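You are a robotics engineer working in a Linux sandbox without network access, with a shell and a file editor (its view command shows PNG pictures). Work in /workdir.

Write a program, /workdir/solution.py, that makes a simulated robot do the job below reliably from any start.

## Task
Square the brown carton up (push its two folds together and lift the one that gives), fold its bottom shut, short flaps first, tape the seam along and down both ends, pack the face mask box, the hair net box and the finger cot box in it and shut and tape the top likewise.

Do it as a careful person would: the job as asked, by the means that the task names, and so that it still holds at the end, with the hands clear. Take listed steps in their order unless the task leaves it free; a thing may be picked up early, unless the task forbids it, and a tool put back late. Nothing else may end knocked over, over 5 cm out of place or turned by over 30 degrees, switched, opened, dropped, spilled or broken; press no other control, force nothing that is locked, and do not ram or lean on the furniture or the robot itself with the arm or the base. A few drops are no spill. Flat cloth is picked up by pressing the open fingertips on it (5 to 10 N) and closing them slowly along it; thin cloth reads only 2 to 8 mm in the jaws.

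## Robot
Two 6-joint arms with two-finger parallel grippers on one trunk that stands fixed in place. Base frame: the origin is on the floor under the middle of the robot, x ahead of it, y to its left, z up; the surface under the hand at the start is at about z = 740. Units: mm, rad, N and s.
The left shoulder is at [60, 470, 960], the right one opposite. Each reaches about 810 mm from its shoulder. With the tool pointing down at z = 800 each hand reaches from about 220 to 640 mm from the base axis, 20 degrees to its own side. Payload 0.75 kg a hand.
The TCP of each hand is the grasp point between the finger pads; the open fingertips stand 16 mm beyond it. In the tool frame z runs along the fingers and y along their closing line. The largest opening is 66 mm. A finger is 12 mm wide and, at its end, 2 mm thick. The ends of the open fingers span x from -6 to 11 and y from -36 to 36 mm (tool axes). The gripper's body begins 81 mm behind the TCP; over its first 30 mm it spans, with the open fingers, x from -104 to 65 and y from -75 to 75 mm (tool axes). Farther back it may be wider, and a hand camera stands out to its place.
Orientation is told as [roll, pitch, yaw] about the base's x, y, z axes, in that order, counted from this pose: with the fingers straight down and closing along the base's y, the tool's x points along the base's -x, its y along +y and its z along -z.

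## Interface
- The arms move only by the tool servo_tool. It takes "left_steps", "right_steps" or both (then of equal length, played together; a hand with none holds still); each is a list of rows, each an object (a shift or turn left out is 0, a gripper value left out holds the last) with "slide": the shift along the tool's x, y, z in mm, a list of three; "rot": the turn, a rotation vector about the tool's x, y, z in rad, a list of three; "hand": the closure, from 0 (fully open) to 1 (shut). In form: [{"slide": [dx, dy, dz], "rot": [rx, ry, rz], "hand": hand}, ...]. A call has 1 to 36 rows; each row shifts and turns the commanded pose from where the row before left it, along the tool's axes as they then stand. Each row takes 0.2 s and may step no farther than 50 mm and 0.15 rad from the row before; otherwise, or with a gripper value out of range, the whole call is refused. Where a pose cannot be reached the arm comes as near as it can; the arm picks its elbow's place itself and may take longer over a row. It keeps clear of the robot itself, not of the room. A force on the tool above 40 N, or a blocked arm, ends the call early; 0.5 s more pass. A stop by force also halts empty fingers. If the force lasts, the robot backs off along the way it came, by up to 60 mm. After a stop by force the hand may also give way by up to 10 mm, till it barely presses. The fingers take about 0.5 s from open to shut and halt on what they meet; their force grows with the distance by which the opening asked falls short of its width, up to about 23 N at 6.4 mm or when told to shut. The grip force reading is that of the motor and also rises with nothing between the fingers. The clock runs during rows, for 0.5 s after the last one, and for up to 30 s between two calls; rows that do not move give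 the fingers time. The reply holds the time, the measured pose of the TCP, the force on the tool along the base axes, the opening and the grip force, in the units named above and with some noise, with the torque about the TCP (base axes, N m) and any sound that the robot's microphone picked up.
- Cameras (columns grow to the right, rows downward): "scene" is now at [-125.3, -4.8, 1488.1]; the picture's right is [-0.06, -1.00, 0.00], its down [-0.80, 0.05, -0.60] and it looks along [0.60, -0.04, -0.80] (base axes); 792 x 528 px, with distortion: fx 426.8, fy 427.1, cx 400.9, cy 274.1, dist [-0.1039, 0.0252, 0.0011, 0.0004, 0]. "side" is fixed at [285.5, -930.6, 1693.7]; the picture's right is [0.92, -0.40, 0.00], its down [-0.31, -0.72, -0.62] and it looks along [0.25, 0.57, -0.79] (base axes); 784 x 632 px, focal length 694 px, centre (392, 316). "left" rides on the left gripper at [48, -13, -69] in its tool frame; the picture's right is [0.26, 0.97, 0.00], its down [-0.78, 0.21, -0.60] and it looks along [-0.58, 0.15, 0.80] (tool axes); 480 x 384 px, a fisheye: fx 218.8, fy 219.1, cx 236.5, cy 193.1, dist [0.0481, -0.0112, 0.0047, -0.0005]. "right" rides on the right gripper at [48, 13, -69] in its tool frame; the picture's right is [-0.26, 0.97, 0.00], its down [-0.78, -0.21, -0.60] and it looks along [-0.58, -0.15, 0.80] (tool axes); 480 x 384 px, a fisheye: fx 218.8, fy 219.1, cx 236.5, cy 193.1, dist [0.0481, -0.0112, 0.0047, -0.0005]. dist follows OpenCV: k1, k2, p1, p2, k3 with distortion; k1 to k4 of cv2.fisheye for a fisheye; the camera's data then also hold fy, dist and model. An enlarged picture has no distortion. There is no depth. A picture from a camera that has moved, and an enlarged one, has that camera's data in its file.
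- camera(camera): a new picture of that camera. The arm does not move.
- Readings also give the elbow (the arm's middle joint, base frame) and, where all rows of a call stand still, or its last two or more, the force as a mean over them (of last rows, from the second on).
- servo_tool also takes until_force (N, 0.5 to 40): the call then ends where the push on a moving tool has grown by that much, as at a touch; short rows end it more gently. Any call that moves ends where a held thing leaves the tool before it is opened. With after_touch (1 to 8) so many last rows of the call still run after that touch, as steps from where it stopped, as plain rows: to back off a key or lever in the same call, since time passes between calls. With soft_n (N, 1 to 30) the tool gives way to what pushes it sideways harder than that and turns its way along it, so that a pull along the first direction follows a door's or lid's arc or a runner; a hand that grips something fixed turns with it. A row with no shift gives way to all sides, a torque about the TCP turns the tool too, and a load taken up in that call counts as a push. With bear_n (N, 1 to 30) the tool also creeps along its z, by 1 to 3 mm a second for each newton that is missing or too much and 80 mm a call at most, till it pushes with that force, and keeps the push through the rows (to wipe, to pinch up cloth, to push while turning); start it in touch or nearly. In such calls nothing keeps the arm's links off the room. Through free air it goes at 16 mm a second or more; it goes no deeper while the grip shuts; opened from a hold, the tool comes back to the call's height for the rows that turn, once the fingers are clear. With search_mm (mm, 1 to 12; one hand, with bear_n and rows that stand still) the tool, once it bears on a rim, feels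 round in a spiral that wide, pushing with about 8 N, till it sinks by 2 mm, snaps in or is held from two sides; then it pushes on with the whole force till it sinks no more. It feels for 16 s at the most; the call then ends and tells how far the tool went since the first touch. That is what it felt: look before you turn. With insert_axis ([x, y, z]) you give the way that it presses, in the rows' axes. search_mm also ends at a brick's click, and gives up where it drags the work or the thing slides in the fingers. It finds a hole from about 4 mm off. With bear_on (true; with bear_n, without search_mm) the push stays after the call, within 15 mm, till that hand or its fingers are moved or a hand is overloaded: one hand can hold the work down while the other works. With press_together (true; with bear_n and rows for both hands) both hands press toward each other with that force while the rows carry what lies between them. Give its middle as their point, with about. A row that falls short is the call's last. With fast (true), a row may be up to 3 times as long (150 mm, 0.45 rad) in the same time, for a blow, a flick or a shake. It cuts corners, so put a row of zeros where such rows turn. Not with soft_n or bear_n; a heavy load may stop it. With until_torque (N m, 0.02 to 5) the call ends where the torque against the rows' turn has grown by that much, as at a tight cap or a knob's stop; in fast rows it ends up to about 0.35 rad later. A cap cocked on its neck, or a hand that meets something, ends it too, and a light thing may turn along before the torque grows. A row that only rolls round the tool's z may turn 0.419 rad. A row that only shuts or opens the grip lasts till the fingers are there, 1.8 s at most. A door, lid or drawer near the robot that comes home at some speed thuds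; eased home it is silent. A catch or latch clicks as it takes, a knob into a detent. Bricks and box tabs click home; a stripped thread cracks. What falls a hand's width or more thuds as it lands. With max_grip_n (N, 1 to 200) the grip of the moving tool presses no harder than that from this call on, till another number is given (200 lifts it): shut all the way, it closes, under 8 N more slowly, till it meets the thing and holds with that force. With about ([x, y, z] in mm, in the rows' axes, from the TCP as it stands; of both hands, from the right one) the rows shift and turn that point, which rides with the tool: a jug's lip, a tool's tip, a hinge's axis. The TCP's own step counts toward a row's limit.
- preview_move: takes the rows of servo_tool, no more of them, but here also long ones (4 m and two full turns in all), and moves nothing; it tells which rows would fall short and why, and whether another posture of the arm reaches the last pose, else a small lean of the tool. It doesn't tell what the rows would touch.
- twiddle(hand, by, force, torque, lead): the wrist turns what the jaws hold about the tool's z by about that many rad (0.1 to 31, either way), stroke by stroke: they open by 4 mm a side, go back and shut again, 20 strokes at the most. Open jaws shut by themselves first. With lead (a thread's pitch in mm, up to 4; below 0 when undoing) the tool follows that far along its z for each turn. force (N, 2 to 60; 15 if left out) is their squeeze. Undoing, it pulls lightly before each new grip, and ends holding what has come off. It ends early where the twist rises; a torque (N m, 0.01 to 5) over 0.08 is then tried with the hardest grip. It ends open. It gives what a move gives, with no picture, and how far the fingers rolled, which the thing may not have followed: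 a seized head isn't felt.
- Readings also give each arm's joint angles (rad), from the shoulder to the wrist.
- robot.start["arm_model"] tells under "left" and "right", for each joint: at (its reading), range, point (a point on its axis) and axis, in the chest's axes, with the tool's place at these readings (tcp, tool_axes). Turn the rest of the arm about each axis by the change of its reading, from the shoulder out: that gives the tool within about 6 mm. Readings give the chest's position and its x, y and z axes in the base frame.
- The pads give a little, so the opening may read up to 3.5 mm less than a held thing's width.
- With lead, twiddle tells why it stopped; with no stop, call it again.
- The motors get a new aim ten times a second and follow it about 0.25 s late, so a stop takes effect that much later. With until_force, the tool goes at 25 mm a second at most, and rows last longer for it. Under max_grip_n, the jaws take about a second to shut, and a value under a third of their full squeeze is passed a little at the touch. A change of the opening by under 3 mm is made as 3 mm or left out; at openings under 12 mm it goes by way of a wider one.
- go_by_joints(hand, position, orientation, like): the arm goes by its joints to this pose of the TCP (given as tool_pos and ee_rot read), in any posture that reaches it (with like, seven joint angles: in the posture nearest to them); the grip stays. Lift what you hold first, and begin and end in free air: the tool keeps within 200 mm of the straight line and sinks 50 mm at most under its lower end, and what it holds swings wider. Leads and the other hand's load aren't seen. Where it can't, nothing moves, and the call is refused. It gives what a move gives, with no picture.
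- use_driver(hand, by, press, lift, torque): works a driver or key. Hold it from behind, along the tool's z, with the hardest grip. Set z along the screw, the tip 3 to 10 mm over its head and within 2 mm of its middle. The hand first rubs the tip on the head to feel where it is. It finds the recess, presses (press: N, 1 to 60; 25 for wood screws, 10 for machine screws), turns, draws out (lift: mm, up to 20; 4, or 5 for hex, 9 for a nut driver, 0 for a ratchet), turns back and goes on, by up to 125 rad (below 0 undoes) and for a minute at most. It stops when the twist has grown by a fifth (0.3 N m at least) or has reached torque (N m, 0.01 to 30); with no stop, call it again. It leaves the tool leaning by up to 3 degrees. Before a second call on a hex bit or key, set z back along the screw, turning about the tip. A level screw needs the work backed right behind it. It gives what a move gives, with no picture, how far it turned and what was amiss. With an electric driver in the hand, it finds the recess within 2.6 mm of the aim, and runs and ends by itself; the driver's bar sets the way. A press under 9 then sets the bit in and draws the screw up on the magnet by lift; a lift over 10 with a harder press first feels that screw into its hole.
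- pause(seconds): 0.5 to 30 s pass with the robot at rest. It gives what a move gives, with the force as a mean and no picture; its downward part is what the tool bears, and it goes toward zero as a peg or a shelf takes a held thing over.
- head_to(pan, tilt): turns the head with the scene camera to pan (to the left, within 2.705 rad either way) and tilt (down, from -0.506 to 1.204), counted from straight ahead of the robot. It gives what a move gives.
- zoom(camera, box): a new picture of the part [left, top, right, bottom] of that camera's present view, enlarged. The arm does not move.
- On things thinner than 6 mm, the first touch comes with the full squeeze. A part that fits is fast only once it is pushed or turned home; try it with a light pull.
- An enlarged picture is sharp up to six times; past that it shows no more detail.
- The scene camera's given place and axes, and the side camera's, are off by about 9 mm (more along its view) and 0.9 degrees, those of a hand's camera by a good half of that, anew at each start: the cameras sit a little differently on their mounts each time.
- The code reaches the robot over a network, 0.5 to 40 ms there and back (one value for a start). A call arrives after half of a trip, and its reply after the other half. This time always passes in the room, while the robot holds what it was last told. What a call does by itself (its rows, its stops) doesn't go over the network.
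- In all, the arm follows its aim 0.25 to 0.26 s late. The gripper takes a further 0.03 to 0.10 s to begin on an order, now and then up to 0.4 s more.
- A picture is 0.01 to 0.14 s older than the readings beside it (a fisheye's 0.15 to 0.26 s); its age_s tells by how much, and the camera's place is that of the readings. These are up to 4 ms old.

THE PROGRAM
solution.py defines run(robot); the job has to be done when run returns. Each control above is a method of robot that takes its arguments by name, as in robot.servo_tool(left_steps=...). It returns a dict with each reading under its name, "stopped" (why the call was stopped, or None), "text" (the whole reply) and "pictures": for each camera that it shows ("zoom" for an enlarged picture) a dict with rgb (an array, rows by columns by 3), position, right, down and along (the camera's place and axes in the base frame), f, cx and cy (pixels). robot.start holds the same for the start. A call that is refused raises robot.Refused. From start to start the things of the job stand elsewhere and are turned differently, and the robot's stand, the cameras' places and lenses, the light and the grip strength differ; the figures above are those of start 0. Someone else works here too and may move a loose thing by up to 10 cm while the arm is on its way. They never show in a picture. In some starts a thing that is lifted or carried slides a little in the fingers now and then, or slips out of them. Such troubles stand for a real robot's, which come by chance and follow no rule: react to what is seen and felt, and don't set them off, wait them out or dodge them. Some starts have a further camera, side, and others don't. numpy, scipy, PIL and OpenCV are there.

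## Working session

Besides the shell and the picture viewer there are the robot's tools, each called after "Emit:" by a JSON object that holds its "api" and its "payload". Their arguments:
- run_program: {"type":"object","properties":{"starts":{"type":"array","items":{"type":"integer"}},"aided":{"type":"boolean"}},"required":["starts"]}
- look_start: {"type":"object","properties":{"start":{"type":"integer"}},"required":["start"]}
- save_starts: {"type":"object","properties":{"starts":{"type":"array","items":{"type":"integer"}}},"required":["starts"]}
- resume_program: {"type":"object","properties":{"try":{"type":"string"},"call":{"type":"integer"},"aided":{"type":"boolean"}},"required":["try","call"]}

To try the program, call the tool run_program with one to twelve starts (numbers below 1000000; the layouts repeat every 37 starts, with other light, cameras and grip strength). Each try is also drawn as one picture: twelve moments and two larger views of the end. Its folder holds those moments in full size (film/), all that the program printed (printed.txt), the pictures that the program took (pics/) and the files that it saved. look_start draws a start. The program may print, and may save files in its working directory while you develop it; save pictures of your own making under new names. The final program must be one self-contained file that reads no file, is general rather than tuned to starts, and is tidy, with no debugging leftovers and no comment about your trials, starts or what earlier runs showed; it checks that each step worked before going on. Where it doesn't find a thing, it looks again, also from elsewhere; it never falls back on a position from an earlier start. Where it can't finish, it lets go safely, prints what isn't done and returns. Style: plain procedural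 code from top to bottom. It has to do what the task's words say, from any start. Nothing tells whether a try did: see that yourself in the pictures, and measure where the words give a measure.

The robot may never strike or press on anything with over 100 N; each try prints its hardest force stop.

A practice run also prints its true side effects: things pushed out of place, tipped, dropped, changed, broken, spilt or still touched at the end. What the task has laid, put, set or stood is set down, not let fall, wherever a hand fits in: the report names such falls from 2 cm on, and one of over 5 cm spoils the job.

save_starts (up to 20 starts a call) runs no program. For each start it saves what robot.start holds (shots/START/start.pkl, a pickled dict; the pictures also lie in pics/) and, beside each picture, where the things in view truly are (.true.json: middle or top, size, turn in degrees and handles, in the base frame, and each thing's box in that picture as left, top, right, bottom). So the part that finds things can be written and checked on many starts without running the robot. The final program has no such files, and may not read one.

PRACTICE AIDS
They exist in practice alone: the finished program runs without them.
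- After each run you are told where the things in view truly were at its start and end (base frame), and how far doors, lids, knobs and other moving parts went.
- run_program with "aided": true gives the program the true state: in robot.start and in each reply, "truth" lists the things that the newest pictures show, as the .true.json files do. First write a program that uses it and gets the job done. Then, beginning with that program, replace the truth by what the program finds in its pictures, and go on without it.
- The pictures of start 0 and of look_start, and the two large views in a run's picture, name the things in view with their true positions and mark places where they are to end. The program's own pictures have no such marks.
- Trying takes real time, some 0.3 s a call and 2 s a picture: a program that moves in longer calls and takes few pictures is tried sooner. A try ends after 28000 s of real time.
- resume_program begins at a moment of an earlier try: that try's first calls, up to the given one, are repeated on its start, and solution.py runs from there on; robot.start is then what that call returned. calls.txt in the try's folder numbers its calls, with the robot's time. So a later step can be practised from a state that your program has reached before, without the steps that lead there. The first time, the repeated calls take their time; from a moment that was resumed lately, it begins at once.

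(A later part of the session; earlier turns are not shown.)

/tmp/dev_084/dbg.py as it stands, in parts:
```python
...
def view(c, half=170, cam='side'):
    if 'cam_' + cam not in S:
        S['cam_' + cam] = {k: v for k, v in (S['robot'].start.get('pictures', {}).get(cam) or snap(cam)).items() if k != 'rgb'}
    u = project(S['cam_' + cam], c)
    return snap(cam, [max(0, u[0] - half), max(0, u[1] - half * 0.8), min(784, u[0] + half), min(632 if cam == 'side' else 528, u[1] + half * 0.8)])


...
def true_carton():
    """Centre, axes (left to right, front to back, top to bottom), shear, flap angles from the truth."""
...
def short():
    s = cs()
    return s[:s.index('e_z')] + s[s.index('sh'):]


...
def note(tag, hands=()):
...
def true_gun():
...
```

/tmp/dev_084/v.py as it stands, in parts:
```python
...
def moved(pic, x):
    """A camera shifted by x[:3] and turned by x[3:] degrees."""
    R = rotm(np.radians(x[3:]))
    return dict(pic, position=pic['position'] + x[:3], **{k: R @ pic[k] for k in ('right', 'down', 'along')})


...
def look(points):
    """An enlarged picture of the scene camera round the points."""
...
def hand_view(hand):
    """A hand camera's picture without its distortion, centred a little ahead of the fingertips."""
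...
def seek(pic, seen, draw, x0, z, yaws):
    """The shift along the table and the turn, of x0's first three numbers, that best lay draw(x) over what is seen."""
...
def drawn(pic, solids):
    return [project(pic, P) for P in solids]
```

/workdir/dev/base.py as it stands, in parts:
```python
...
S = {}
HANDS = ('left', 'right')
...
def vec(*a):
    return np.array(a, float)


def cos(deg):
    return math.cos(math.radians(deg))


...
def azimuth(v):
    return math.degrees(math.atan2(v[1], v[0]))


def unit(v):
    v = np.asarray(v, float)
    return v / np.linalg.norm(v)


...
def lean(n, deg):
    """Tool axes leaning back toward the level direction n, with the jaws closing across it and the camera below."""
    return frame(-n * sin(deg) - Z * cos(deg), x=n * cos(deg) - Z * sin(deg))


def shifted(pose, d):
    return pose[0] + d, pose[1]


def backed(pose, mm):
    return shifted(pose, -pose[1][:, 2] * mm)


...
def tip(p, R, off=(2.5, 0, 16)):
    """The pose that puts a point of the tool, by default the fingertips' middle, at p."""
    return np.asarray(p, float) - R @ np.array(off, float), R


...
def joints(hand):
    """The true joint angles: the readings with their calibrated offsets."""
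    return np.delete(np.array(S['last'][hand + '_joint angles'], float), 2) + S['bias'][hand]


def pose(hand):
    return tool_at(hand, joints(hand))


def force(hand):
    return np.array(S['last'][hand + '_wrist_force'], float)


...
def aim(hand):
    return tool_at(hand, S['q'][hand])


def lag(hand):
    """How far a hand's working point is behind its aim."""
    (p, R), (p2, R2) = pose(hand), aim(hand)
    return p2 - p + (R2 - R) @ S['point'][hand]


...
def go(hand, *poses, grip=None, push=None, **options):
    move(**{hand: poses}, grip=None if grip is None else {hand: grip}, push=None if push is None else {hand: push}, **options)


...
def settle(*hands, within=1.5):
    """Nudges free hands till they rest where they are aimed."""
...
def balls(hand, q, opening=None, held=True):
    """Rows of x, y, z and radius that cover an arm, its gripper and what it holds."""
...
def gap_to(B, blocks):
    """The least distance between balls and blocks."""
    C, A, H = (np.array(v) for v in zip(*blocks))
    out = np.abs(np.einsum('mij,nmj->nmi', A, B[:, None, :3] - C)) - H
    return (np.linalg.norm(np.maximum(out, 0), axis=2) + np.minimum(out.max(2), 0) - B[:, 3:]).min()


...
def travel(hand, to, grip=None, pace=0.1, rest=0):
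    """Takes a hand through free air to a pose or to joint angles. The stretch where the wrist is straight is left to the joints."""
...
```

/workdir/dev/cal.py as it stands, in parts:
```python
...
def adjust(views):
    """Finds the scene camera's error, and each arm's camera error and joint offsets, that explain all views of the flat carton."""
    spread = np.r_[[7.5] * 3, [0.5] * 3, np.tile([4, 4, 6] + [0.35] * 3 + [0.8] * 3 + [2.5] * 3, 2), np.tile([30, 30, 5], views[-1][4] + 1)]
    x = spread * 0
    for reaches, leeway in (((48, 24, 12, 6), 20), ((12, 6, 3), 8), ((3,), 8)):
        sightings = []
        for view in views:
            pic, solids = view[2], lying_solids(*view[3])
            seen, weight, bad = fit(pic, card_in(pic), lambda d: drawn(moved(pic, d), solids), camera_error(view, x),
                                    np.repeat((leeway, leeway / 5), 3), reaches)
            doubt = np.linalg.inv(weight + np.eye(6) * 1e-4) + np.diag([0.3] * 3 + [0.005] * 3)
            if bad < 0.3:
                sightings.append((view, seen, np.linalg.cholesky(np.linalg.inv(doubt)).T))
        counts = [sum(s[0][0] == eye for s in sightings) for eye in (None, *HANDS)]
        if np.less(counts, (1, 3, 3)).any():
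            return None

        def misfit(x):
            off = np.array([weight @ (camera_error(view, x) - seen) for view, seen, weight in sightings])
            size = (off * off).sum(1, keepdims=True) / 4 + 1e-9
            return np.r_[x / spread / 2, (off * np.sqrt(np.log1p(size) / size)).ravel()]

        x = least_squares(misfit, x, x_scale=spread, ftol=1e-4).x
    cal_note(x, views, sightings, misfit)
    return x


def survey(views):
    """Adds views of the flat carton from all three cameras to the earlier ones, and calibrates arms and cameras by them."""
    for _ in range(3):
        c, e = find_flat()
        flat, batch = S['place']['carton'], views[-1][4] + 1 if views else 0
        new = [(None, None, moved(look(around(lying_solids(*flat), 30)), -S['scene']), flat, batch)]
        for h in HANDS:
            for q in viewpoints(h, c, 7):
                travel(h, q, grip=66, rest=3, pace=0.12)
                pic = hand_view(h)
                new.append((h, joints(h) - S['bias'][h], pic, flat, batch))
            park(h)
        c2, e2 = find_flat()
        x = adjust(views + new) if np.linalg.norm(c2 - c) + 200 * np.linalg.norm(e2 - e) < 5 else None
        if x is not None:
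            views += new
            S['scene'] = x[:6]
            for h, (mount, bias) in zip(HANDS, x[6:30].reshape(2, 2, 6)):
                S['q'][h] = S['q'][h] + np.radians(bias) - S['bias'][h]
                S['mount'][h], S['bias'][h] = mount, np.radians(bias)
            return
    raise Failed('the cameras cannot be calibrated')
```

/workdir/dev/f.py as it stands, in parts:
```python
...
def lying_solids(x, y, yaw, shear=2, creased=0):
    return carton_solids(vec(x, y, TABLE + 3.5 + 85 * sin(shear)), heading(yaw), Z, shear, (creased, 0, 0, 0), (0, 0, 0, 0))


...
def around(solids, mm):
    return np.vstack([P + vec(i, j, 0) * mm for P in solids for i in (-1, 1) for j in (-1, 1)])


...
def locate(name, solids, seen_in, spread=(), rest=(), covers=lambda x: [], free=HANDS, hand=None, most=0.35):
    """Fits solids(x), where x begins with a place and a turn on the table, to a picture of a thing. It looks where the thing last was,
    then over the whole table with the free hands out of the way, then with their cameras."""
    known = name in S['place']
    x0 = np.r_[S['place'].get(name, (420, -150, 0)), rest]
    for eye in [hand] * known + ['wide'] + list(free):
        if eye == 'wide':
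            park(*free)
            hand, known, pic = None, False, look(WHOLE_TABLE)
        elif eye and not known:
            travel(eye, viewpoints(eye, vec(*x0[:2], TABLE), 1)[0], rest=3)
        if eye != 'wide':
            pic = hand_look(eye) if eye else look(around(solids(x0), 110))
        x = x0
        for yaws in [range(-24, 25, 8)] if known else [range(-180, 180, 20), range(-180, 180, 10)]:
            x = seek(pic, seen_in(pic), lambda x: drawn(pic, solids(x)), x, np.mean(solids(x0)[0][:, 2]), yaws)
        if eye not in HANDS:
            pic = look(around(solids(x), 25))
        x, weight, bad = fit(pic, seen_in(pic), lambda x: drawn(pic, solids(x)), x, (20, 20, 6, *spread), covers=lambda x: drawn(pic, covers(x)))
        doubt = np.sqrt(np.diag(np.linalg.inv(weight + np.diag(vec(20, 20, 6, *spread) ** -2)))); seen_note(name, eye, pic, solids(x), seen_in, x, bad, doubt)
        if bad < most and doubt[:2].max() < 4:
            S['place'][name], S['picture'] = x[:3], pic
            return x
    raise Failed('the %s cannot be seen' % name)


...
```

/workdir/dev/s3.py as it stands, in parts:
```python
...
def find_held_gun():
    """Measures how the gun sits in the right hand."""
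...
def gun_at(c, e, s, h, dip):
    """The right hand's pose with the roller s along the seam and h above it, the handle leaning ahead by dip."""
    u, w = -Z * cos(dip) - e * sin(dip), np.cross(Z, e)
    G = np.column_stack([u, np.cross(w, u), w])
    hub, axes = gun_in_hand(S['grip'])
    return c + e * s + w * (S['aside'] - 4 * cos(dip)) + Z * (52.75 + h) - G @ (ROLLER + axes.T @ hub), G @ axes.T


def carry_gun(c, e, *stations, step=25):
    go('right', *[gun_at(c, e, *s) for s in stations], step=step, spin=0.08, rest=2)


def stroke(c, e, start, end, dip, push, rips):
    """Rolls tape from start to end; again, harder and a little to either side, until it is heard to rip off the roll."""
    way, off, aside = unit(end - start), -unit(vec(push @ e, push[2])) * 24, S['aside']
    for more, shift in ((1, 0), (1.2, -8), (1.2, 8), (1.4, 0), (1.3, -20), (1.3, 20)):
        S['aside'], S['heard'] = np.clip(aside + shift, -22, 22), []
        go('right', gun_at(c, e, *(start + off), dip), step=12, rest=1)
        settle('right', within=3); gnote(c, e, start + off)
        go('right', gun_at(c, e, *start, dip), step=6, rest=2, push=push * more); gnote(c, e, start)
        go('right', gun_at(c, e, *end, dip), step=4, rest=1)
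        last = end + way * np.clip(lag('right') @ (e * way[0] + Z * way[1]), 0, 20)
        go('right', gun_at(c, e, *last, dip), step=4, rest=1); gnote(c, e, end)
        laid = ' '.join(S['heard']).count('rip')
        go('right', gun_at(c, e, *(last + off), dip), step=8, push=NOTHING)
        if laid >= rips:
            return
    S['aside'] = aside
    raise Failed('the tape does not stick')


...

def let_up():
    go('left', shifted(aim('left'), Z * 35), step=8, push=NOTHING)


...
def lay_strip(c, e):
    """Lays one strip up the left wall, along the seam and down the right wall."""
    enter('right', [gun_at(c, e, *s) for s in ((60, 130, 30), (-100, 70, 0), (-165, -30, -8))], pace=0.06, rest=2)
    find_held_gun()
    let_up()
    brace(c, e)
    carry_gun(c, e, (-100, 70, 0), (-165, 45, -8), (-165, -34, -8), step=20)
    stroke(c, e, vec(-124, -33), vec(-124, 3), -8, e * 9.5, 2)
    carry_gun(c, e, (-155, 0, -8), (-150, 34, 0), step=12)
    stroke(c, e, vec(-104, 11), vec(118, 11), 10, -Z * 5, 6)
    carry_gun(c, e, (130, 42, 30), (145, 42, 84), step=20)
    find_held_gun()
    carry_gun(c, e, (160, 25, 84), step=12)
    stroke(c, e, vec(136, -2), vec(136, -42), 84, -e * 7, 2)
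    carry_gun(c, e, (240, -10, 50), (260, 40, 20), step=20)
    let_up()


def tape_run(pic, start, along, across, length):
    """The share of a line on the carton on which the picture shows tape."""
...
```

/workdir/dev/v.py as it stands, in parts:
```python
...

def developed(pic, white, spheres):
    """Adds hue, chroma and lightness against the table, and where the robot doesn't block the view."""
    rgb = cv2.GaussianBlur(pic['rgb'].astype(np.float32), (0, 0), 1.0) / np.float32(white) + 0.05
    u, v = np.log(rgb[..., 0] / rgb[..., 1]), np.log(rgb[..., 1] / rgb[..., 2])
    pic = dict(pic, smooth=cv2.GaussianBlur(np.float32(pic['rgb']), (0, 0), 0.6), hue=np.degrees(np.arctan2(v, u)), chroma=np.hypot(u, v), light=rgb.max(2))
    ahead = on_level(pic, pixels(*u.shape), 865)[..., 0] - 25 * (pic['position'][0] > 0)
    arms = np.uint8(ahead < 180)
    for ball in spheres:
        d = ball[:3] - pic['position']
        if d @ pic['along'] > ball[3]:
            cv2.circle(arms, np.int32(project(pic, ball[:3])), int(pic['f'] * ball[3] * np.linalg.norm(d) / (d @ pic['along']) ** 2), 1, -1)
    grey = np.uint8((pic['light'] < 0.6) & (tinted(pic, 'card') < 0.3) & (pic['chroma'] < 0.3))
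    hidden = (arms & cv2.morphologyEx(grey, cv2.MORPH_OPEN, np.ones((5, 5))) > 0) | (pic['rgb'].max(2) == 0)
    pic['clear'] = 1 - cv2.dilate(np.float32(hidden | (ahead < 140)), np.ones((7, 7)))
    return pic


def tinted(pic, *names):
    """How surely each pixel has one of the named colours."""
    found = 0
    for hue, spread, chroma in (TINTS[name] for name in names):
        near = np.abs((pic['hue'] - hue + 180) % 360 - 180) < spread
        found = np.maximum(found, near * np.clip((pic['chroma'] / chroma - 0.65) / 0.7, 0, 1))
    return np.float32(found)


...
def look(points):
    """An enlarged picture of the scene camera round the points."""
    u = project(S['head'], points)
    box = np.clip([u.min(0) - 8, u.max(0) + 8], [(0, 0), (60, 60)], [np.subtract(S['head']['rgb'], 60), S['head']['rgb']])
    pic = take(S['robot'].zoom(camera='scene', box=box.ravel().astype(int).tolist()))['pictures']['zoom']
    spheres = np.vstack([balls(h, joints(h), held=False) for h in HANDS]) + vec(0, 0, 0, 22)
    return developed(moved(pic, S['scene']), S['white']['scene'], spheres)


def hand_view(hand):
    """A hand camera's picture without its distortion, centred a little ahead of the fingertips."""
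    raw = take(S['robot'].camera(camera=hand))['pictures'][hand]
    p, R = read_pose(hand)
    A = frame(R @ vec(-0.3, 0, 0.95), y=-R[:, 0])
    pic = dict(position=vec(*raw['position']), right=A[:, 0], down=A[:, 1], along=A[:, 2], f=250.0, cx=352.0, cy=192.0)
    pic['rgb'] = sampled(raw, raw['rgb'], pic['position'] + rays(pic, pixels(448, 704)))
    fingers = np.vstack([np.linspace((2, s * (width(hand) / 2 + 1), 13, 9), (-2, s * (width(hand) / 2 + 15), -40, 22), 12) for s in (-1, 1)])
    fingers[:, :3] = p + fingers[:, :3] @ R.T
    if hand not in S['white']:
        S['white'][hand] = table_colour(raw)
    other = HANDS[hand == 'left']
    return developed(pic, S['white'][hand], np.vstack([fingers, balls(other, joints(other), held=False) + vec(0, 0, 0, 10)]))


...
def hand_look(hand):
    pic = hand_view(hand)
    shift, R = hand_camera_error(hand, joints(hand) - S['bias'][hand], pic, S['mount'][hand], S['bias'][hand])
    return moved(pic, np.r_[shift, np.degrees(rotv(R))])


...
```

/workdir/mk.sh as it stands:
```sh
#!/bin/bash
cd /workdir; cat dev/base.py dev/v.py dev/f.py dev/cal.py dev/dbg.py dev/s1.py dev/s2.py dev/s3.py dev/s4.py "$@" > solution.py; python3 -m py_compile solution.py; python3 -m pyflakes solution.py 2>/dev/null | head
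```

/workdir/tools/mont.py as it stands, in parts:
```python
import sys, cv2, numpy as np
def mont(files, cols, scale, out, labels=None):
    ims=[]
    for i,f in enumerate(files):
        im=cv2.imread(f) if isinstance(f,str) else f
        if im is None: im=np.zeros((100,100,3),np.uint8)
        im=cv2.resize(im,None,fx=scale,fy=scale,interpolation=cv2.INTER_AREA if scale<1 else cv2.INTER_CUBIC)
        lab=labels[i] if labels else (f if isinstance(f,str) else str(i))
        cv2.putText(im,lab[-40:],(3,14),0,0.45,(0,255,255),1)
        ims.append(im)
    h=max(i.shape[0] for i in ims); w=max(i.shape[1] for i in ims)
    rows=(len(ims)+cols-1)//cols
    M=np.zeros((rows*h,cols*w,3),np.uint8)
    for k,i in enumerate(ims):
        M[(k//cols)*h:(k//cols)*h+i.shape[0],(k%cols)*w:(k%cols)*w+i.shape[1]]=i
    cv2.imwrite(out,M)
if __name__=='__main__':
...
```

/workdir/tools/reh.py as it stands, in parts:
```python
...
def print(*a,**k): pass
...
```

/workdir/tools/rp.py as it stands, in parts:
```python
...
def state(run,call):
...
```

```bash
cd /workdir; cat > /tmp/g.py <<'E'
exec(open('/workdir/tools/rp.py').read())
def row(run,call):
    state(run,call); r=S['last']
    try:
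        cc,C,sh=true_carton(); e=unit(C[:,0]*vec(1,1,0)); e=e if e[1]<0 else -e; a=np.cross(Z,e); B=np.array([e,a,Z])
        (p,R),(o,M)=pose('right'),true_gun(); w=B@(R@M)[:,2]; u=B@(R@M)[:,0]
        rp=B@(p+R@(o+M@vec(106.5,-61,0))-cc-Z*52.75)
        pl,Rl=pose('left'); lt=B@(pl+Rl[:,2]*16-cc-Z*52.75)
        print(call,'yaw%.1f'%azimuth(e),'roller',rp.round(1),'w_e%.0f w_z%.0f'%(np.degrees(w[0]),np.degrees(w[2])),'dip%.0f'%math.degrees(math.atan2(-u[0],-u[2])),'FR',(B@force('right')).round(),'L',lt.round(),'FL',(B@force('left')).round(),r.get('heard',''),'tilt',(B@C[:,2]*57.3).round(1)[:2])
    except Exception as x: print(call,'?',r.get('heard',''))
for run,calls in (('085_start19',list(range(333,345))+list(range(426,430))),('085_start8',[365,366,367,368,385,386,387,388,394,395,396,397]),('085_start20',range(333,337)),('085_start10',range(332,341))):
    print(run)
    for c in calls: row(run,c)
E
python3 /tmp/g.py
```

```text
085_start19
333 yaw-64.1 roller [165.3   0.3  -7.2] w_e2 w_z0 dip83 FR [ 0.  0. -3.] L [-83.  63.   5.] FL [ 0.  0. 20.]  tilt [0.1 0. ]
334 yaw-64.1 roller [163.3  -0.4  -8.8] w_e2 w_z-0 dip83 FR [ 1.  1. -2.] L [-83.  63.   5.] FL [-0.  1. 21.]  tilt [0.1 0. ]
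335 yaw-65.1 roller [137.2   1.5 -12.8] w_e-0 w_z-1 dip83 FR [ 9.  1. -7.] L [-83.  63.   5.] FL [ 0. -1. 21.]  tilt [0.1 0. ]
336 yaw-65.3 roller [137.8   3.7 -47.3] w_e-0 w_z-0 dip83 FR [ 4.  0. -2.] L [-82.  64.   5.] FL [ 0. -0. 21.]  tilt [0. 0.]
337 yaw-65.3 roller [137.9   3.9 -52.2] w_e-0 w_z0 dip83 FR [ 4. -0. -1.] L [-82.  64.   5.] FL [-1. -0. 21.] snap, rip tilt [0.1 0. ]
338 yaw-65.5 roller [167.7   5.1 -54.6] w_e0 w_z0 dip82 FR [-5. -2. -2.] L [-82.  64.   5.] FL [-0. -0. 21.]  tilt [0.1 0. ]
339 yaw-65.5 roller [166.5   0.6 -17.2] w_e1 w_z-0 dip83 FR [ 7.  4. -8.] L [-82.  64.   5.] FL [ 1. -0. 20.]  tilt [0.1 0. ]
340 yaw-65.5 roller [166.9  -3.5 -12.3] w_e0 w_z-0 dip83 FR [ 5.  2. -7.] L [-82.  64.   5.] FL [-0. -0. 21.]  tilt [0.1 0. ]
341 yaw-67.2 roller [138.7   1.9 -14.3] w_e-3 w_z-0 dip83 FR [ 9.  3. -7.] L [-81.  64.   5.] FL [-0. -0. 21.]  tilt [0.1 0. ]
342 yaw-69.0 roller [138.5   8.  -48.2] w_e-5 w_z0 dip83 FR [ 3. -1. -2.] L [-81.  65.   5.] FL [-1. -1. 21.]  tilt [0. 0.]
343 yaw-69.0 roller [138.5   8.2 -52.2] w_e-5 w_z0 dip83 FR [ 5. -0. -2.] L [-81.  65.   5.] FL [-0. -0. 20.]  tilt [0. 0.]
344 yaw-69.0 roller [172.2  14.5 -57.1] w_e-3 w_z0 dip82 FR [-5. -3. -2.] L [-81.  65.   5.] FL [ 0.  0. 21.]  tilt [0. 0.]
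426 yaw-70.7 roller [166.2   5.8  -7.4] w_e3 w_z-0 dip84 FR [-1.  0. -3.] L [-80.  72.   4.] FL [-1. -0. 22.]  tilt [-1.4 -1.8]
427 yaw-70.6 roller [135.5   3.4  -3.9] w_e1 w_z-1 dip85 FR [ 5.  0. -7.] L [-79.  73.   4.] FL [-2. -1. 20.]  tilt [-1.7 -2.3]
428 yaw-73.6 roller [137.8  17.4 -41.4] w_e-2 w_z-0 dip83 FR [ 3. -1. -2.] L [-80.  74.   6.] FL [-2. -1. 21.]  tilt [-0.6 -2.4]
429 yaw-73.6 roller [137.8  17.4 -48.4] w_e-2 w_z-0 dip83 FR [ 4.  1. -3.] L [-80.  74.   6.] FL [-1. -1. 21.]  tilt [-0.6 -2.4]
085_start8
365 yaw-64.3 roller [158.   -4.8  -6.9] w_e2 w_z0 dip83 FR [-3. -1. -3.] L [-87.  68.   8.] FL [-1.  0. 16.]  tilt [0.1 0. ]
366 yaw-69.5 roller [138.8  15.4  -7.6] w_e-5 w_z1 dip83 FR [ 7.  2. -6.] L [-85.  71.   8.] FL [ 0.  0. 17.]  tilt [-0.2 -0.1]
367 yaw-70.9 roller [140.2  22.6 -43.9] w_e-6 w_z1 dip82 FR [ 4.  0. -2.] L [-85.  72.   7.] FL [ 1.  1. 17.]  tilt [-0.2 -0.1]
368 yaw-70.9 roller [140.3  22.7 -49. ] w_e-6 w_z1 dip82 FR [ 3. -0. -2.] L [-85.  72.   7.] FL [ 1.  1. 17.]  tilt [-0.2 -0. ]
385 yaw-73.0 roller [176.8  21.3 -13. ] w_e-11 w_z-0 dip81 FR [ 1.  1. -5.] L [-85.  73.   6.] FL [ 1.  0. 16.]  tilt [0. 0.]
386 yaw-72.9 roller [141.    9.1 -12.2] w_e-14 w_z-0 dip81 FR [ 7.  4. -7.] L [-85.  73.   6.] FL [ 0. -0. 17.]  tilt [-0.  -0.1]
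387 yaw-73.0 roller [141.3  10.3 -48.4] w_e-14 w_z0 dip81 FR [ 1.  1. -2.] L [-85.  73.   6.] FL [ 0.  0. 17.]  tilt [0. 0.]
388 yaw-73.0 roller [140.9  12.5 -53.4] w_e-14 w_z1 dip81 FR [ 4. -0. -2.] L [-85.  73.   6.] FL [-0.  0. 15.]  tilt [0. 0.]
394 yaw-73.2 roller [181.4   0.5 -15. ] w_e-11 w_z-1 dip81 FR [-1. -1. -3.] L [-85.  74.   6.] FL [ 1.  0. 17.]  tilt [0. 0.]
395 yaw-73.2 roller [142.2  -6.5 -12.1] w_e-14 w_z0 dip81 FR [ 5.  3. -7.] L [-85.  74.   8.] FL [ 1. -0. 16.]  tilt [0. 0.]
396 yaw-73.2 roller [140.3 -10.5 -45.7] w_e-15 w_z-0 dip82 FR [-2. -2. -3.] L [-85.  74.   8.] FL [-0.  0. 17.]  tilt [0. 0.]
397 yaw-73.2 roller [140.   -8.3 -52.6] w_e-14 w_z-0 dip82 FR [-2. -1. -1.] L [-85.  74.   8.] FL [-1. -0. 17.]  tilt [0. 0.]
085_start20
333 yaw-63.1 roller [160.6  -5.2  -7.3] w_e1 w_z-0 dip83 FR [ 0. -0. -2.] L [-83.  67.   4.] FL [-0. -0. 21.]  tilt [0. 0.]
334 yaw-64.6 roller [136.7  -0.1 -13. ] w_e-0 w_z-1 dip83 FR [11.  3. -7.] L [-82.  67.   4.] FL [-0. -0. 21.] rip tilt [-0.  0.]
335 yaw-65.1 roller [137.4   1.8 -48.4] w_e-1 w_z-0 dip83 FR [ 6. -2. -1.] L [-82.  67.   4.] FL [-1.  0. 20.] rip, rip tilt [-0.  0.]
336 yaw-65.1 roller [137.4   1.8 -48.4] w_e-1 w_z-0 dip83 FR [ 4. -1. -0.] L [-82.  67.   4.] FL [-1. -1. 20.]  tilt [-0.  0.]
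085_start10
332 yaw-65.8 roller [166.4   1.4  -9.1] w_e2 w_z0 dip83 FR [-0.  0. -2.] L [-77.  66.   5.] FL [-1. -0. 22.]  tilt [-0.1  0.1]
333 yaw-65.8 roller [137.    0.7 -11. ] w_e1 w_z0 dip83 FR [ 8.  2. -8.] L [-77.  66.   5.] FL [-1. -0. 22.]  tilt [-0.1  0. ]
334 yaw-65.9 roller [137.7   2.  -48.9] w_e1 w_z0 dip82 FR [ 4. -0. -2.] L [-77.  66.   5.] FL [-2. -1. 21.] rip tilt [-0.1  0.1]
335 yaw-65.9 roller [137.2   1.4 -53.8] w_e1 w_z0 dip82 FR [ 3.  0. -1.] L [-77.  66.   5.] FL [-0. -0. 21.]  tilt [-0.1  0.1]
336 yaw-65.9 roller [168.6   4.1 -58.2] w_e2 w_z0 dip82 FR [-7. -3. -2.] L [-77.  66.   5.] FL [-0. -1. 21.]  tilt [-0.1  0.1]
337 yaw-65.9 roller [167.1  -3.9 -16.4] w_e2 w_z0 dip83 FR [ 6.  3. -6.] L [-77.  66.   5.] FL [-0. -0. 21.]  tilt [-0.1  0.1]
338 yaw-65.9 roller [167.8  -4.1 -13.8] w_e2 w_z0 dip82 FR [ 5.  3. -6.] L [-77.  66.   5.] FL [-0. -1. 22.]  tilt [-0.1  0.1]
339 yaw-66.0 roller [136.8  -7.6 -13.5] w_e0 w_z0 dip83 FR [ 8.  2. -6.] L [-77.  66.   5.] FL [-0.  0. 22.]  tilt [-0.1  0.1]
340 yaw-66.7 roller [137.4  -2.6 -48.8] w_e0 w_z1 dip82 FR [ 4.  0. -2.] L [-77.  66.   5.] FL [-0. -0. 21.] rip, rip tilt [-0.1  0.1]
```

```bash
cd /workdir; cat > /tmp/g.py <<'E'
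exec(open('/workdir/tools/rp.py').read())
import re
def row(run,call):
    state(run,call); r=S['last']
    cc,C,sh=true_carton(); e=unit(C[:,0]*vec(1,1,0)); e=e if e[1]<0 else -e; a=np.cross(Z,e); B=np.array([e,a,Z])
    (p,R),(o,M)=pose('right'),true_gun()
    rp=B@(p+R@(o+M@vec(106.5,-61,0))-cc-Z*52.75)
    return rp, -B@lag('right'), cc[2]
for keys in (('-148 -33','-124 -33','-124 3'),('-104 35','-104 11','118 11'),('160 -2','136 -2','136 -42')):
  print(keys)
  out=[]
  for s in (5,21,35,20,8,31,26,10,19):
    run='085_start%d'%s; L=[l for l in open('runs/'+run+'/notes.txt') if '>' in l]; seen=set()
    for i,l in enumerate(L):
        if re.match(r'\d+ %s >'%keys[0],l):
            try: rr=[row(run,int(m.split()[0])) for m in L[i:i+3]]
            except Exception: continue
            k=rr[0][2]>850
            if k in seen: continue
            seen.add(k)
            out.append(('B' if k else 'U',s,' | '.join('a%3.0f h%3.0f off%3.0f%4.0f%4.0f'%(r[0][1],r[0][2],*r[1]) for r in rr)))
  for o in sorted(out): print(*o)
E
python3 /tmp/g.py
```

```text
('-148 -33', '-124 -33', '-124 3')
B 5 a  8 h-25 off -2   3   4 | a  5 h-39 off 12  -1  -3 | a  4 h  1 off 14   1   3
B 8 a -0 h-31 off  1   1   0 | a -0 h-45 off 12   0  -6 | a  2 h -3 off 15   1  -3
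B 10 a  0 h-38 off -1  -1  -2 | a  1 h-48 off 12  -1  -5 | a  2 h -8 off 13  -2  -2
B 19 a  1 h-35 off  1   0  -2 | a  2 h-48 off 15   2  -5 | a  3 h -6 off 16   3  -2
B 20 a  3 h-30 off  2  -3  -2 | a  6 h-45 off 10  -2  -9 | a  7 h  3 off 13   1  -2
B 21 a  2 h-32 off  0  -1  -2 | a  1 h-46 off 12  -3  -8 | a  2 h -1 off 14  -0  -2
B 26 a  4 h-30 off  1  -1  -1 | a  4 h-44 off 12  -0  -8 | a  7 h -0 off 14   0  -1
B 31 a  3 h-25 off  1  -1   0 | a  3 h-40 off 10  -1  -8 | a  4 h  5 off 17   0  -2
B 35 a  3 h-31 off  3  -2  -1 | a  2 h-42 off 13  -3  -4 | a  6 h -1 off 15  -0   1
U 5 a -3 h-29 off  5  -1  -3 | a -4 h-41 off 10  -5  -8 | a  3 h  9 off 24   0  -3
U 8 a  2 h-29 off  1  -0  -1 | a -4 h-41 off 13  -1  -5 | a -2 h  4 off 22   1  -2
U 10 a -6 h-34 off  3  -1  -1 | a -9 h-43 off 13  -4  -3 | a-14 h -7 off 20  -4  -6
U 20 a -0 h-34 off  0   0  -2 | a -1 h-49 off 11  -4 -11 | a -0 h -3 off 13  -2 -12
U 21 a  0 h-28 off  3   3  -0 | a -0 h-43 off 14   2  -6 | a  2 h  4 off 22   6  -1
U 26 a -2 h-25 off  0  -0   2 | a  4 h-32 off 14   3   3 | a  5 h  6 off 20   6   6
U 31 a -2 h-26 off  2  -1   0 | a -1 h-42 off 11  -4  -8 | a -0 h  3 off 21  -2  -6
U 35 a -1 h-28 off  1   1   1 | a -6 h-42 off 12  -4  -4 | a -9 h -4 off 17  -4  -7
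('-104 35', '-104 11', '118 11')
B 5 a  6 h 34 off  0   1  -2 | a  5 h 13 off  1   2   2 | a  1 h 12 off -5   5   3
B 8 a  0 h 33 off -1   1   0 | a  2 h 13 off  0   3   4 | a -5 h 12 off -7   2   4
B 10 a  1 h 28 off -0   1  -1 | a  1 h 12 off -2   5   7 | a -2 h 12 off -9   6   8
B 19 a  0 h 30 off  1   2   0 | a  1 h 13 off -2   7   6 | a  1 h 12 off -7   8   6
B 20 a  7 h 37 off -0  -1   1 | a  4 h 13 off -2   2   1 | a -2 h 13 off -6   4   1
B 21 a  2 h 33 off -2  -0  -0 | a  3 h 13 off -0   5   3 | a -1 h 12 off-11   7   3
B 26 a  3 h 33 off  0   0  -2 | a  6 h 13 off -1   3   1 | a  0 h 12 off -7   4   2
B 31 a  0 h 37 off  0  -0  -2 | a  3 h 13 off  2   3  -2 | a -2 h 12 off -7   6  -1
B 35 a  4 h 35 off  0   0   1 | a  3 h 13 off  1   1   2 | a -7 h 13 off -3  -1   1
U 5 a -1 h 30 off  5  -4  -7 | a  4 h 13 off  4   6  -1 | a-11 h 13 off -2   2   2
U 8 a -4 h 35 off -1  -0  -1 | a -3 h 13 off  2   1   1 | a -5 h 12 off -7   1   1
U 10 a-12 h 33 off  1   1   1 | a -8 h 13 off  1   4   5 | a -6 h 12 off -4   3   5
U 20 a  2 h 32 off  0   0  -1 | a  3 h 13 off -3   5   4 | a -0 h 12 off -6   5   4
U 21 a -8 h 33 off  2  -0  -2 | a -3 h 12 off  6   4   0 | a -8 h 10 off  6   1  -2
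U 26 a -5 h 38 off -1   0   2 | a -4 h 15 off  4   1   2 | a-11 h 13 off -2  -1   1
U 31 a -2 h 35 off -0   1  -2 | a -1 h 13 off  2   3  -0 | a -3 h 13 off -3   2   0
U 35 a -6 h 33 off  2  -1  -1 | a -8 h 13 off  1  -1   2 | a-12 h 13 off -0  -4   0
('160 -2', '136 -2', '136 -42')
B 5 a  1 h -7 off  1   0  -1 | a  0 h-13 off -7  -3  -4 | a  8 h-48 off -8  -4   3
B 8 a -3 h -8 off -0  -1  -2 | a -2 h-11 off -5  -4   0 | a  3 h-51 off -6  -3   6
B 10 a  1 h -9 off -0  -1  -1 | a  1 h-11 off -6  -3  -1 | a  1 h-54 off -7  -4   4
B 19 a -0 h -9 off -1   1  -1 | a  1 h-13 off -5  -2  -3 | a  4 h-52 off -5  -1   3
B 20 a -5 h -7 off -2  -2  -1 | a -0 h-13 off -5  -4  -5 | a  2 h-48 off -5  -3  -1
B 21 a -1 h -9 off -0   1  -4 | a  4 h-14 off -6  -2  -6 | a  9 h-50 off -7  -1  -0
B 26 a -4 h -7 off -2  -1  -2 | a -1 h-13 off -4  -3  -5 | a  2 h-49 off -5  -4   2
B 31 a -3 h -6 off -1  -1  -2 | a  1 h-12 off -5  -1  -4 | a  1 h-49 off -6  -2  -1
B 35 a -1 h -7 off -0   0  -2 | a  2 h-13 off -6  -4  -3 | a  6 h-50 off -7  -4   4
U 5 a -8 h -7 off  1  -1  -2 | a -1 h-12 off  0  -6  -4 | a -2 h-47 off -0  -6   3
U 8 a  0 h -8 off  1  -1  -2 | a  0 h-13 off -5  -1  -2 | a  1 h-53 off -5  -3   2
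U 10 a -0 h -3 off  0  -2   2 | a -1 h-10 off -5  -5   1 | a -1 h-50 off -5  -4   4
U 20 a -1 h -3 off  0  -1  -2 | a -1 h-12 off -2  -2  -3 | a  2 h-50 off -3  -3   0
U 21 a  1 h -5 off  1   1  -0 | a  1 h -7 off -3   1   0 | a  4 h-50 off -4   1   5
U 26 a -1 h -5 off -2  -1  -2 | a  1 h  6 off -7   0  10 | a  2 h  4 off -4   9  33
U 31 a  3 h -7 off  3   1  -2 | a -2 h-12 off -4  -3  -3 | a -4 h-49 off -4  -4   3
U 35 a -1 h -5 off  0  -0  -1 | a -3 h  2 off -4  -4   6 | a -4 h-83 off-11  -8   4
```

```bash
cd /workdir; cp -r dev /tmp/dev_085; cat > tools/sub.py <<'E'
def sub(f, a, b, n=1):
    f = '/workdir/' + f
    s = open(f).read()
    assert s.count(a) == n, (f, a[:60], s.count(a))
    open(f, 'w').write(s.replace(a, b))
E
cat > /tmp/p.py <<'E'
exec(open('/workdir/tools/sub.py').read())
# memory
sub('dev/v.py', '''def developed(pic, white, spheres):
    """Adds hue, chroma and lightness against the table, and where the robot doesn't block the view."""
    rgb = cv2.GaussianBlur(pic['rgb'].astype(np.float32), (0, 0), 1.0) / np.float32(white) + 0.05''',
'''def developed(pic):
    """Adds hue, chroma and lightness against the table, and where the robot doesn't block the view."""
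    rgb = cv2.GaussianBlur(pic['rgb'].astype(np.float32), (0, 0), 1.0) / np.float32(pic['white']) + 0.05''')
sub('dev/v.py', "    for ball in spheres:", "    for ball in pic['robot']:")
sub('dev/v.py', '''def tinted(pic, *names):''', '''def bare(pic):
    """A picture without what developing added, to be kept in little memory."""
    return {key: value for key, value in pic.items() if key not in ('smooth', 'hue', 'chroma', 'light', 'clear')}


def tinted(pic, *names):''')
sub('dev/v.py', "developed(moved(pic, S['scene']), S['white']['scene'], spheres)", "developed(dict(moved(pic, S['scene']), white=S['white']['scene'], robot=spheres))")
sub('dev/v.py', '''    return developed(pic, S['white'][hand], np.vstack([fingers, balls(other, joints(other), held=False) + vec(0, 0, 0, 10)]))''',
'''    return dict(pic, white=S['white'][hand], robot=np.vstack([fingers, balls(other, joints(other), held=False) + vec(0, 0, 0, 10)]))''')
sub('dev/v.py', "    pic = hand_view(hand)\n    shift", "    pic = developed(hand_view(hand))\n    shift")
sub('dev/cal.py', "pic, solids = view[2], lying", "pic, solids = developed(view[2]), lying")
sub('dev/cal.py', "moved(look(around(lying_solids(*flat), 30)), -S['scene'])", "moved(bare(look(around(lying_solids(*flat), 30))), -S['scene'])")
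# finder
sub('dev/f.py', '''        for yaws in [range(-24, 25, 8)] if known else [range(-180, 180, 20), range(-180, 180, 10)]:
            x = seek(pic, seen_in(pic), lambda x: drawn(pic, solids(x)), x, np.mean(solids(x0)[0][:, 2]), yaws)
        if eye not in HANDS:
            pic = look(around(solids(x), 25))
''', '''        for most_turn, step, border in [(24, 8, 25)] if known else [(180, 20, 120), (180, 12, 50), (180, 6, 25)]:
            x = seek(pic, seen_in(pic), lambda x: drawn(pic, solids(x)), x, np.mean(solids(x0)[0][:, 2]), range(-most_turn, most_turn + 1, step))
            if eye not in HANDS:
                pic = look(around(solids(x), border))
''')
# taping
sub('dev/s3.py', "(S['aside'] - 4 * cos(dip))", "(S['aside'] - 3 * cos(dip))")
sub('dev/s3.py', '''def let_up():''', '''def back_up(c, e):
    """Stands the left fingertips against the left wall, so that the carton doesn't give way to a push on the right one."""
    at = tip(c - e * 123 + Z * 22, lean(-e, 65))
    travel('left', shifted(at, -e * 35), grip=64)
    settle('left')
    go('left', at, step=6, rest=1); note('backing', ['left'])


def let_up():''')
sub('dev/s3.py', '''    carry_gun(c, e, (130, 42, 30), (145, 42, 84), step=20)
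    find_held_gun()
    carry_gun(c, e, (160, 25, 84), step=12)
    stroke(c, e, vec(136, -2), vec(136, -42), 84, -e * 7, 2)
    carry_gun(c, e, (240, -10, 50), (260, 40, 20), step=20)
    let_up()
''', '''    carry_gun(c, e, (130, 42, 30), (145, 42, 84), step=20)
    let_up()
    back_up(c, e)
    find_held_gun()
    carry_gun(c, e, (160, 25, 84), step=12)
    stroke(c, e, vec(133, -6), vec(133, -42), 84, -e * 10, 2)
    carry_gun(c, e, (240, -10, 50), (260, 40, 20), step=20)
    go('left', backed(aim('left'), 50), step=12)
''')
sub('dev/s3.py', "-8, e * 9.5, 2)", "-8, e * 9, 2)")
sub('dev/s3.py', "unit(vec(push @ e, push[2])) * 24", "unit(vec(push @ e, push[2])) * 26")
E
python3 /tmp/p.py; sed -n '/^def tape(z/,$p' dev/s3.py | head -5; cat tools/all.sh tools/dry_more.py; cat tools/res.py
```

```text
def tape(z, rest):
    """Tapes the shut end, on which the left hand presses till it is tacked, and lays the gun down."""
    if not S['tacked']:
        go('left', aim('left'), rest=1, push=-Z * 16)
    if holding('right') and width('right') < 15:
#!/bin/bash
# all.sh SHOW [layouts]: dry run on layouts
export SHOW=$1; shift
L=${@:-$(seq 0 36)}
printf '%s\n' $L | OMP_NUM_THREADS=1 xargs -P2 -I{} sh -c 'python3 /workdir/tools/dry.py {} > /tmp/dry_{}.txt 2>&1'
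for n in $L; do echo "#$n $(awk '!s[substr($0,index($0," "))]++' /tmp/dry_$n.txt | cut -c1-${W:-110} | head -${H:-8} | tr '\n' '|')"; done
N.update(find_held_gun=lambda:0,tape_run=lambda *a:1,hand_look=lambda h:None,gnote=lambda *a:0,bnote=lambda *a:0,note=lambda *a:0,held_note=lambda *a:0,box_in=lambda *a:0,sampled=lambda *a:np.ones(1),drawn=lambda *a:0)
def fhb(name,hand,pic):
    p,R=N['pose'](hand); return p+R@S['box'][0],R@S['box'][1]
N['find_held_box']=fhb
w0=N['width']
def width(h):
    f=sys._getframe(1); caller=f.f_code.co_name
    return 22 if caller=='grip_gun' else N['BOXES'][f.f_locals['name']][1]-1 if caller=='grasp' else w0(h)
N['width']=width
sq=N['square_up']
def square_up(*a):
    pose=N['pose']; N['pose']=lambda h:N['aim'](h) if sys._getframe(1).f_code.co_name=='lag' else pose(h)
    r=sq(*a); N['pose']=pose; return r
N['square_up']=square_up
import sys,pickle,base64,subprocess,glob
run,call=sys.argv[1],int(sys.argv[2])
run=glob.glob('/workdir/runs/'+run+'*')[0]
L=pickle.load(open(run+'/log.pkl','rb'))
st=None
for i,l in enumerate(L):
    s=pickle.loads(l[2]) if len(l)>2 else {'aim':l[1],'n':i+1}
    if 'left_tool_pos' in l[0]: last=l[0]
    if s['n']==call: st=s; break
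subprocess.run(['/workdir/mk.sh']+sys.argv[3:])
open('/workdir/solution.py','a').write('\nSTATE = %r\nLAST = %r\n'%(base64.b64encode(pickle.dumps(st)),base64.b64encode(pickle.dumps(last))))
print(run.split('/')[-1],call)
subprocess.run(['python3','/workdir/tools/dry.py',sys.argv[1],sys.argv[2]])
```

```bash
cd /workdir; awk '/MARK 6/{f=1} /MARK 7/{exit} f' runs/085_start26/notes.txt | cut -c1-150 | head -32; echo; awk '/MARK 6/{f=1} /MARK 7/{exit} f' runs/085_start21/notes.txt | cut -c1-150 | head -30
```

```text
373 MARK 6
383 SEEN carton [367 -192 -68 92 0 1 0 2] bad0.01 d0.7 c[368 -197 792] yaw-68 sh88 B-/90/-/- T-/0/-/1
385 SEEN face mask box [436 122 -98 3 0 0] bad0.02 d0.7 err[-1. 4.]
grips [-9. -9. -0.3 -0.3 -0. -0.2 0.1 -0.1]
grips [-9. -9. -0.3 -0.3 -0. -0.2 0.1 -0.1]
387 SEEN face mask box left [436 121 -98 4 0 0] bad0.03 d0.4 err[-1. 3.]
398 gripped b[438 118 765] in[-25 -2 22] c[368 -197 792] yaw-68 sh8 F[2 -2 0] w52
399 lifted b[436 118 847] in[-26 -1 22] c[368 -197 792] yaw-68 sh8 F[-7 10 0] w52
406 HELD face mask [2 0 0 0 -1 0] bad0.09 err[-1. 3. 1.]
407 shown b[391 10 950] in[-28 4 24] c[353 -196 792] yaw-62 sh8 F[4 -5 -1] w52
REACH 408 right (row 4: the arm would meet the other arm; short by 4.0 mm and 0.0 rad)
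REACH 409 right (row 1: the arm would meet the other arm; short by 10.0 mm and 0.017 r
REACH 410 right (row 1: the arm would meet the other arm; short by 7.0 mm and 0.017 ra
413 gripped b[395 13 951] in[39 3 13] c[353 -197 792] yaw-62 sh8 F[-2 -4 0] w51
415 taken b[394 14 951] in[40 2 13] c[353 -197 792] yaw-62 sh8 F[-2 -2 0] w51
419 over b[351 -155 898] in[39 -2 14] c[353 -196 792] yaw-62 sh8 F[0 1 1] w51
STOP 420 stopped in row 14 (right hand): the force on the tool passed its limit at 40 N (the readings are from after the stop); the commanded pose is 
420 AGAIN a move was stopped: stopped in row 14 (right hand): the force on the tool passed its limit at 40 N (the readings are from after the stop); t
423 SEEN carton [360 -192 -62 95 -4 -5 0 -8] bad0.24 d0.6 c[358 -194 801] yaw-62 sh88 B90/90/90/90 T0/0/-0/1
426 over b[340 -156 898] in[40 -2 14] c[362 -189 792] yaw-65 sh8 F[-1 -1 1] w51
427 in b[340 -142 790] in[40 -2 14] c[362 -189 792] yaw-65 sh8 F[1 1 0] w51
428 down b[340 -141 774] in[41 -2 14] c[362 -189 792] yaw-65 sh8 F[1 0 1] w51
430 left b[341 -141 768] in[51 1 219] c[362 -189 792] yaw-65 sh8 F[-1 1 -3] w66
431 HELD face mask [98] bad0.00 err[-5. -5. 22.]
434 SEEN carton [362 -185 -64 92 0 1 0 0] bad0.04 d0.6 c[362 -189 792] yaw-65 sh88 B-/-/-/- T-/0/-/1
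436 SEEN hair net box [512 113 95 4 0 0] bad0.02 d0.8 err[-1. 5.]
grips [-9. -9. 0.3 -9. 0.3 -9. 0.4 -9. ]
grips [-9. -9. 0.3 -9. 0.3 -9. 0.4 -9. ]
438 SEEN hair net box left [513 112 95 4 0 0] bad0.17 d1.1 err[0. 4.]
446 gripped b[514 108 763] in[-17 2 27] c[362 -189 792] yaw-65 sh8 F[0 1 2] w49
447 lifted b[518 105 849] in[-17 2 27] c[362 -189 792] yaw-65 sh8 F[5 -3 -4] w49
455 HELD hair net [2 0 -3 0 1 0] bad0.08 err[-2. 4. -1.]

364 MARK 6
374 SEEN carton [370 -191 -67 92 0 0 1 2] bad0.04 d0.6 c[371 -191 792] yaw-67 sh88 B-/90/-/- T-/0/-/1
376 SEEN face mask box [480 181 86 3 0 0] bad0.02 d0.7 err[3. -3.]
grips [-9. -9. 0.1 0.3 0.1 0.3 0.2 0.3]
grips [-9. -9. 0.1 0.3 0.1 0.3 0.2 0.3]
378 SEEN face mask box left [477 181 86 3 0 0] bad0.04 d0.4 err[0. -3.]
386 gripped b[477 183 768] in[-19 2 24] c[370 -191 792] yaw-67 sh8 F[-3 3 0] w52
387 lifted b[476 181 849] in[-19 1 23] c[370 -191 792] yaw-67 sh8 F[-6 7 0] w52
394 HELD face mask [0 3 0 0 3 -2] bad0.15 err[0. 1. -4.]
396 shown b[386 9 954] in[-16 2 23] c[370 -193 792] yaw-67 sh8 F[6 -5 0] w52
401 gripped b[387 10 955] in[28 1 0] c[370 -193 792] yaw-67 sh8 F[4 3 1] w51
403 taken b[387 10 955] in[28 1 0] c[370 -193 792] yaw-67 sh8 F[2 2 1] w51
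409 over b[356 -152 901] in[29 3 -1] c[370 -193 792] yaw-67 sh8 F[4 4 -2] w51
410 in b[354 -139 785] in[28 2 0] c[370 -193 792] yaw-67 sh8 F[0 -1 2] w51
411 down b[353 -139 771] in[28 2 -1] c[370 -193 792] yaw-67 sh8 F[1 1 1] w51
413 left b[353 -138 768] in[42 5 198] c[370 -193 792] yaw-67 sh8 F[0 1 -3] w66
414 HELD face mask [100] bad0.00 err[-3. -5. 22.]
418 SEEN carton [370 -194 -68 92 1 2 1 0] bad0.07 d0.5 c[370 -193 792] yaw-67 sh88 B-/90/-/- T-/0/-/1
420 SEEN hair net box [567 174 86 3 0 0] bad0.02 d0.9 err[3. -4.]
grips [-9. -9. 0.2 -9. 0.3 -9. 0.4 -9. ]
grips [-9. -9. 0.2 -9. 0.3 -9. 0.4 -9. ]
422 SEEN hair net box left [565 176 86 3 0 0] bad0.06 d0.8 err[1. -2.]
430 gripped b[566 178 763] in[-14 0 23] c[370 -193 792] yaw-67 sh8 F[-1 2 2] w49
STOP 431 stopped in row 6 (left hand): the held thing left the tool; the commanded pose is now the measured one
431 AGAIN a move was stopped: stopped in row 6 (left hand): the held thing left the tool; the commanded pose is now the measured one
436 SEEN carton [371 -194 -67 92 1 0 1 0] bad0.06 d0.5 c[370 -193 792] yaw-67 sh88 B-/90/-/- T-/0/-/1
438 SEEN hair net box [572 188 84 -1 0 1] bad0.02 d1.2 err[7. -2.]
grips [-9. -9. 0.4 -9. 0.5 -9. 0.5 -0.1]
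grips [-9. -9. 0.4 -9. 0.5 -9. 0.5 -0.1]
440 SEEN hair net box left [565 187 84 1 0 0] bad0.05 d1.5 err[0. -3.]
```

```bash
cd /workdir; cat > /tmp/g.py <<'E'
exec(open('/workdir/tools/rp.py').read())
for c in range(386,409):
    try:
        state('085_start26',c); print(c, short()[:30], 'L',pose('left')[0].round(),'R',pose('right')[0].round(), 'gapL %.0f gapR %.0f'%tuple(gap_to(balls(h,joints(h))[:-2],[S['things']['carton']]) for h in HANDS), force('left').round())
    except Exception as x: print(c,'?')
E
python3 /tmp/g.py
```

```text
386 c[ 368 -197  792] yaw-68 sh88  L [430.  86. 841.] R [ 341. -561. 1072.] gapL 25 gapR 220 [-7. 10. -0.]
387 c[ 368 -197  792] yaw-68 sh88  L [430.  86. 841.] R [ 341. -561. 1072.] gapL 25 gapR 220 [-7. 10. -0.]
388 c[ 368 -197  792] yaw-68 sh88  L [431.  85. 820.] R [ 340. -561. 1072.] gapL 15 gapR 219 [ 1. -1.  3.]
389 c[ 368 -197  792] yaw-68 sh88  L [429.  87. 810.] R [ 340. -561. 1072.] gapL 11 gapR 219 [ 3. -5.  0.]
390 c[ 368 -197  792] yaw-68 sh88  L [428.  88. 811.] R [ 340. -560. 1073.] gapL 11 gapR 220 [-5.  8.  0.]
391 c[ 368 -197  792] yaw-68 sh88  L [430.  85. 818.] R [ 340. -560. 1073.] gapL 14 gapR 220 [ 1. -2.  0.]
392 c[ 368 -197  792] yaw-68 sh88  L [430.  85. 817.] R [ 340. -560. 1073.] gapL 14 gapR 220 [-4.  6.  1.]
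393 c[ 368 -197  792] yaw-68 sh88  L [429.  88. 766.] R [ 340. -560. 1073.] gapL -3 gapR 220 [ 5. -6. -1.]
394 c[ 368 -197  792] yaw-68 sh88  L [429.  88. 769.] R [ 340. -561. 1073.] gapL -3 gapR 220 [ 2. -2. -2.]
395 c[ 368 -197  792] yaw-68 sh88  L [429.  88. 767.] R [ 340. -561. 1073.] gapL -3 gapR 220 [-2.  4. -2.]
396 c[ 368 -197  792] yaw-68 sh88  L [430.  86. 768.] R [ 340. -561. 1073.] gapL -3 gapR 220 [ 3. -4. -3.]
397 c[ 368 -197  792] yaw-68 sh88  L [430.  86. 770.] R [ 340. -561. 1073.] gapL -2 gapR 220 [ 5. -7. -3.]
398 c[ 368 -197  792] yaw-68 sh88  L [430.  86. 771.] R [ 340. -561. 1073.] gapL -3 gapR 220 [ 2. -2.  0.]
399 c[ 368 -197  792] yaw-68 sh88  L [429.  85. 852.] R [ 340. -561. 1073.] gapL 25 gapR 220 [-7. 10. -0.]
400 c[ 353 -197  792] yaw-62 sh88  L [389.  40. 960.] R [ 340. -561. 1073.] gapL -15 gapR 220 [ 7. -8.  1.]
401 c[ 353 -196  792] yaw-62 sh88  L [389.  40. 961.] R [ 391.  -87. 1012.] gapL -15 gapR 65 [ 6. -6.  1.]
402 c[ 353 -196  792] yaw-62 sh88  L [390.  41. 964.] R [ 392.  -87. 1011.] gapL -15 gapR 64 [ 4. -6. -2.]
403 c[ 353 -196  792] yaw-62 sh88  L [391.  42. 968.] R [ 392.  -87. 1011.] gapL -13 gapR 64 [ 6. -8.  1.]
404 c[ 353 -196  792] yaw-62 sh88  L [390.  43. 967.] R [ 392.  -86. 1012.] gapL -13 gapR 64 [ 5. -6.  0.]
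405 c[ 353 -196  792] yaw-62 sh88  L [390.  43. 966.] R [ 391.  -86. 1010.] gapL -13 gapR 63 [ 5. -5. -1.]
406 c[ 353 -196  792] yaw-62 sh88  L [390.  43. 966.] R [ 391.  -86. 1010.] gapL -13 gapR 63 [ 5. -5. -1.]
407 c[ 353 -196  792] yaw-62 sh88  L [390.  43. 967.] R [390. -61. 960.] gapL -12 gapR 13 [ 4. -5. -1.]
408 c[ 353 -197  792] yaw-62 sh88  L [391.  44. 967.] R [393. -30. 951.] gapL -12 gapR 25 [ 3. -2. -1.]
```

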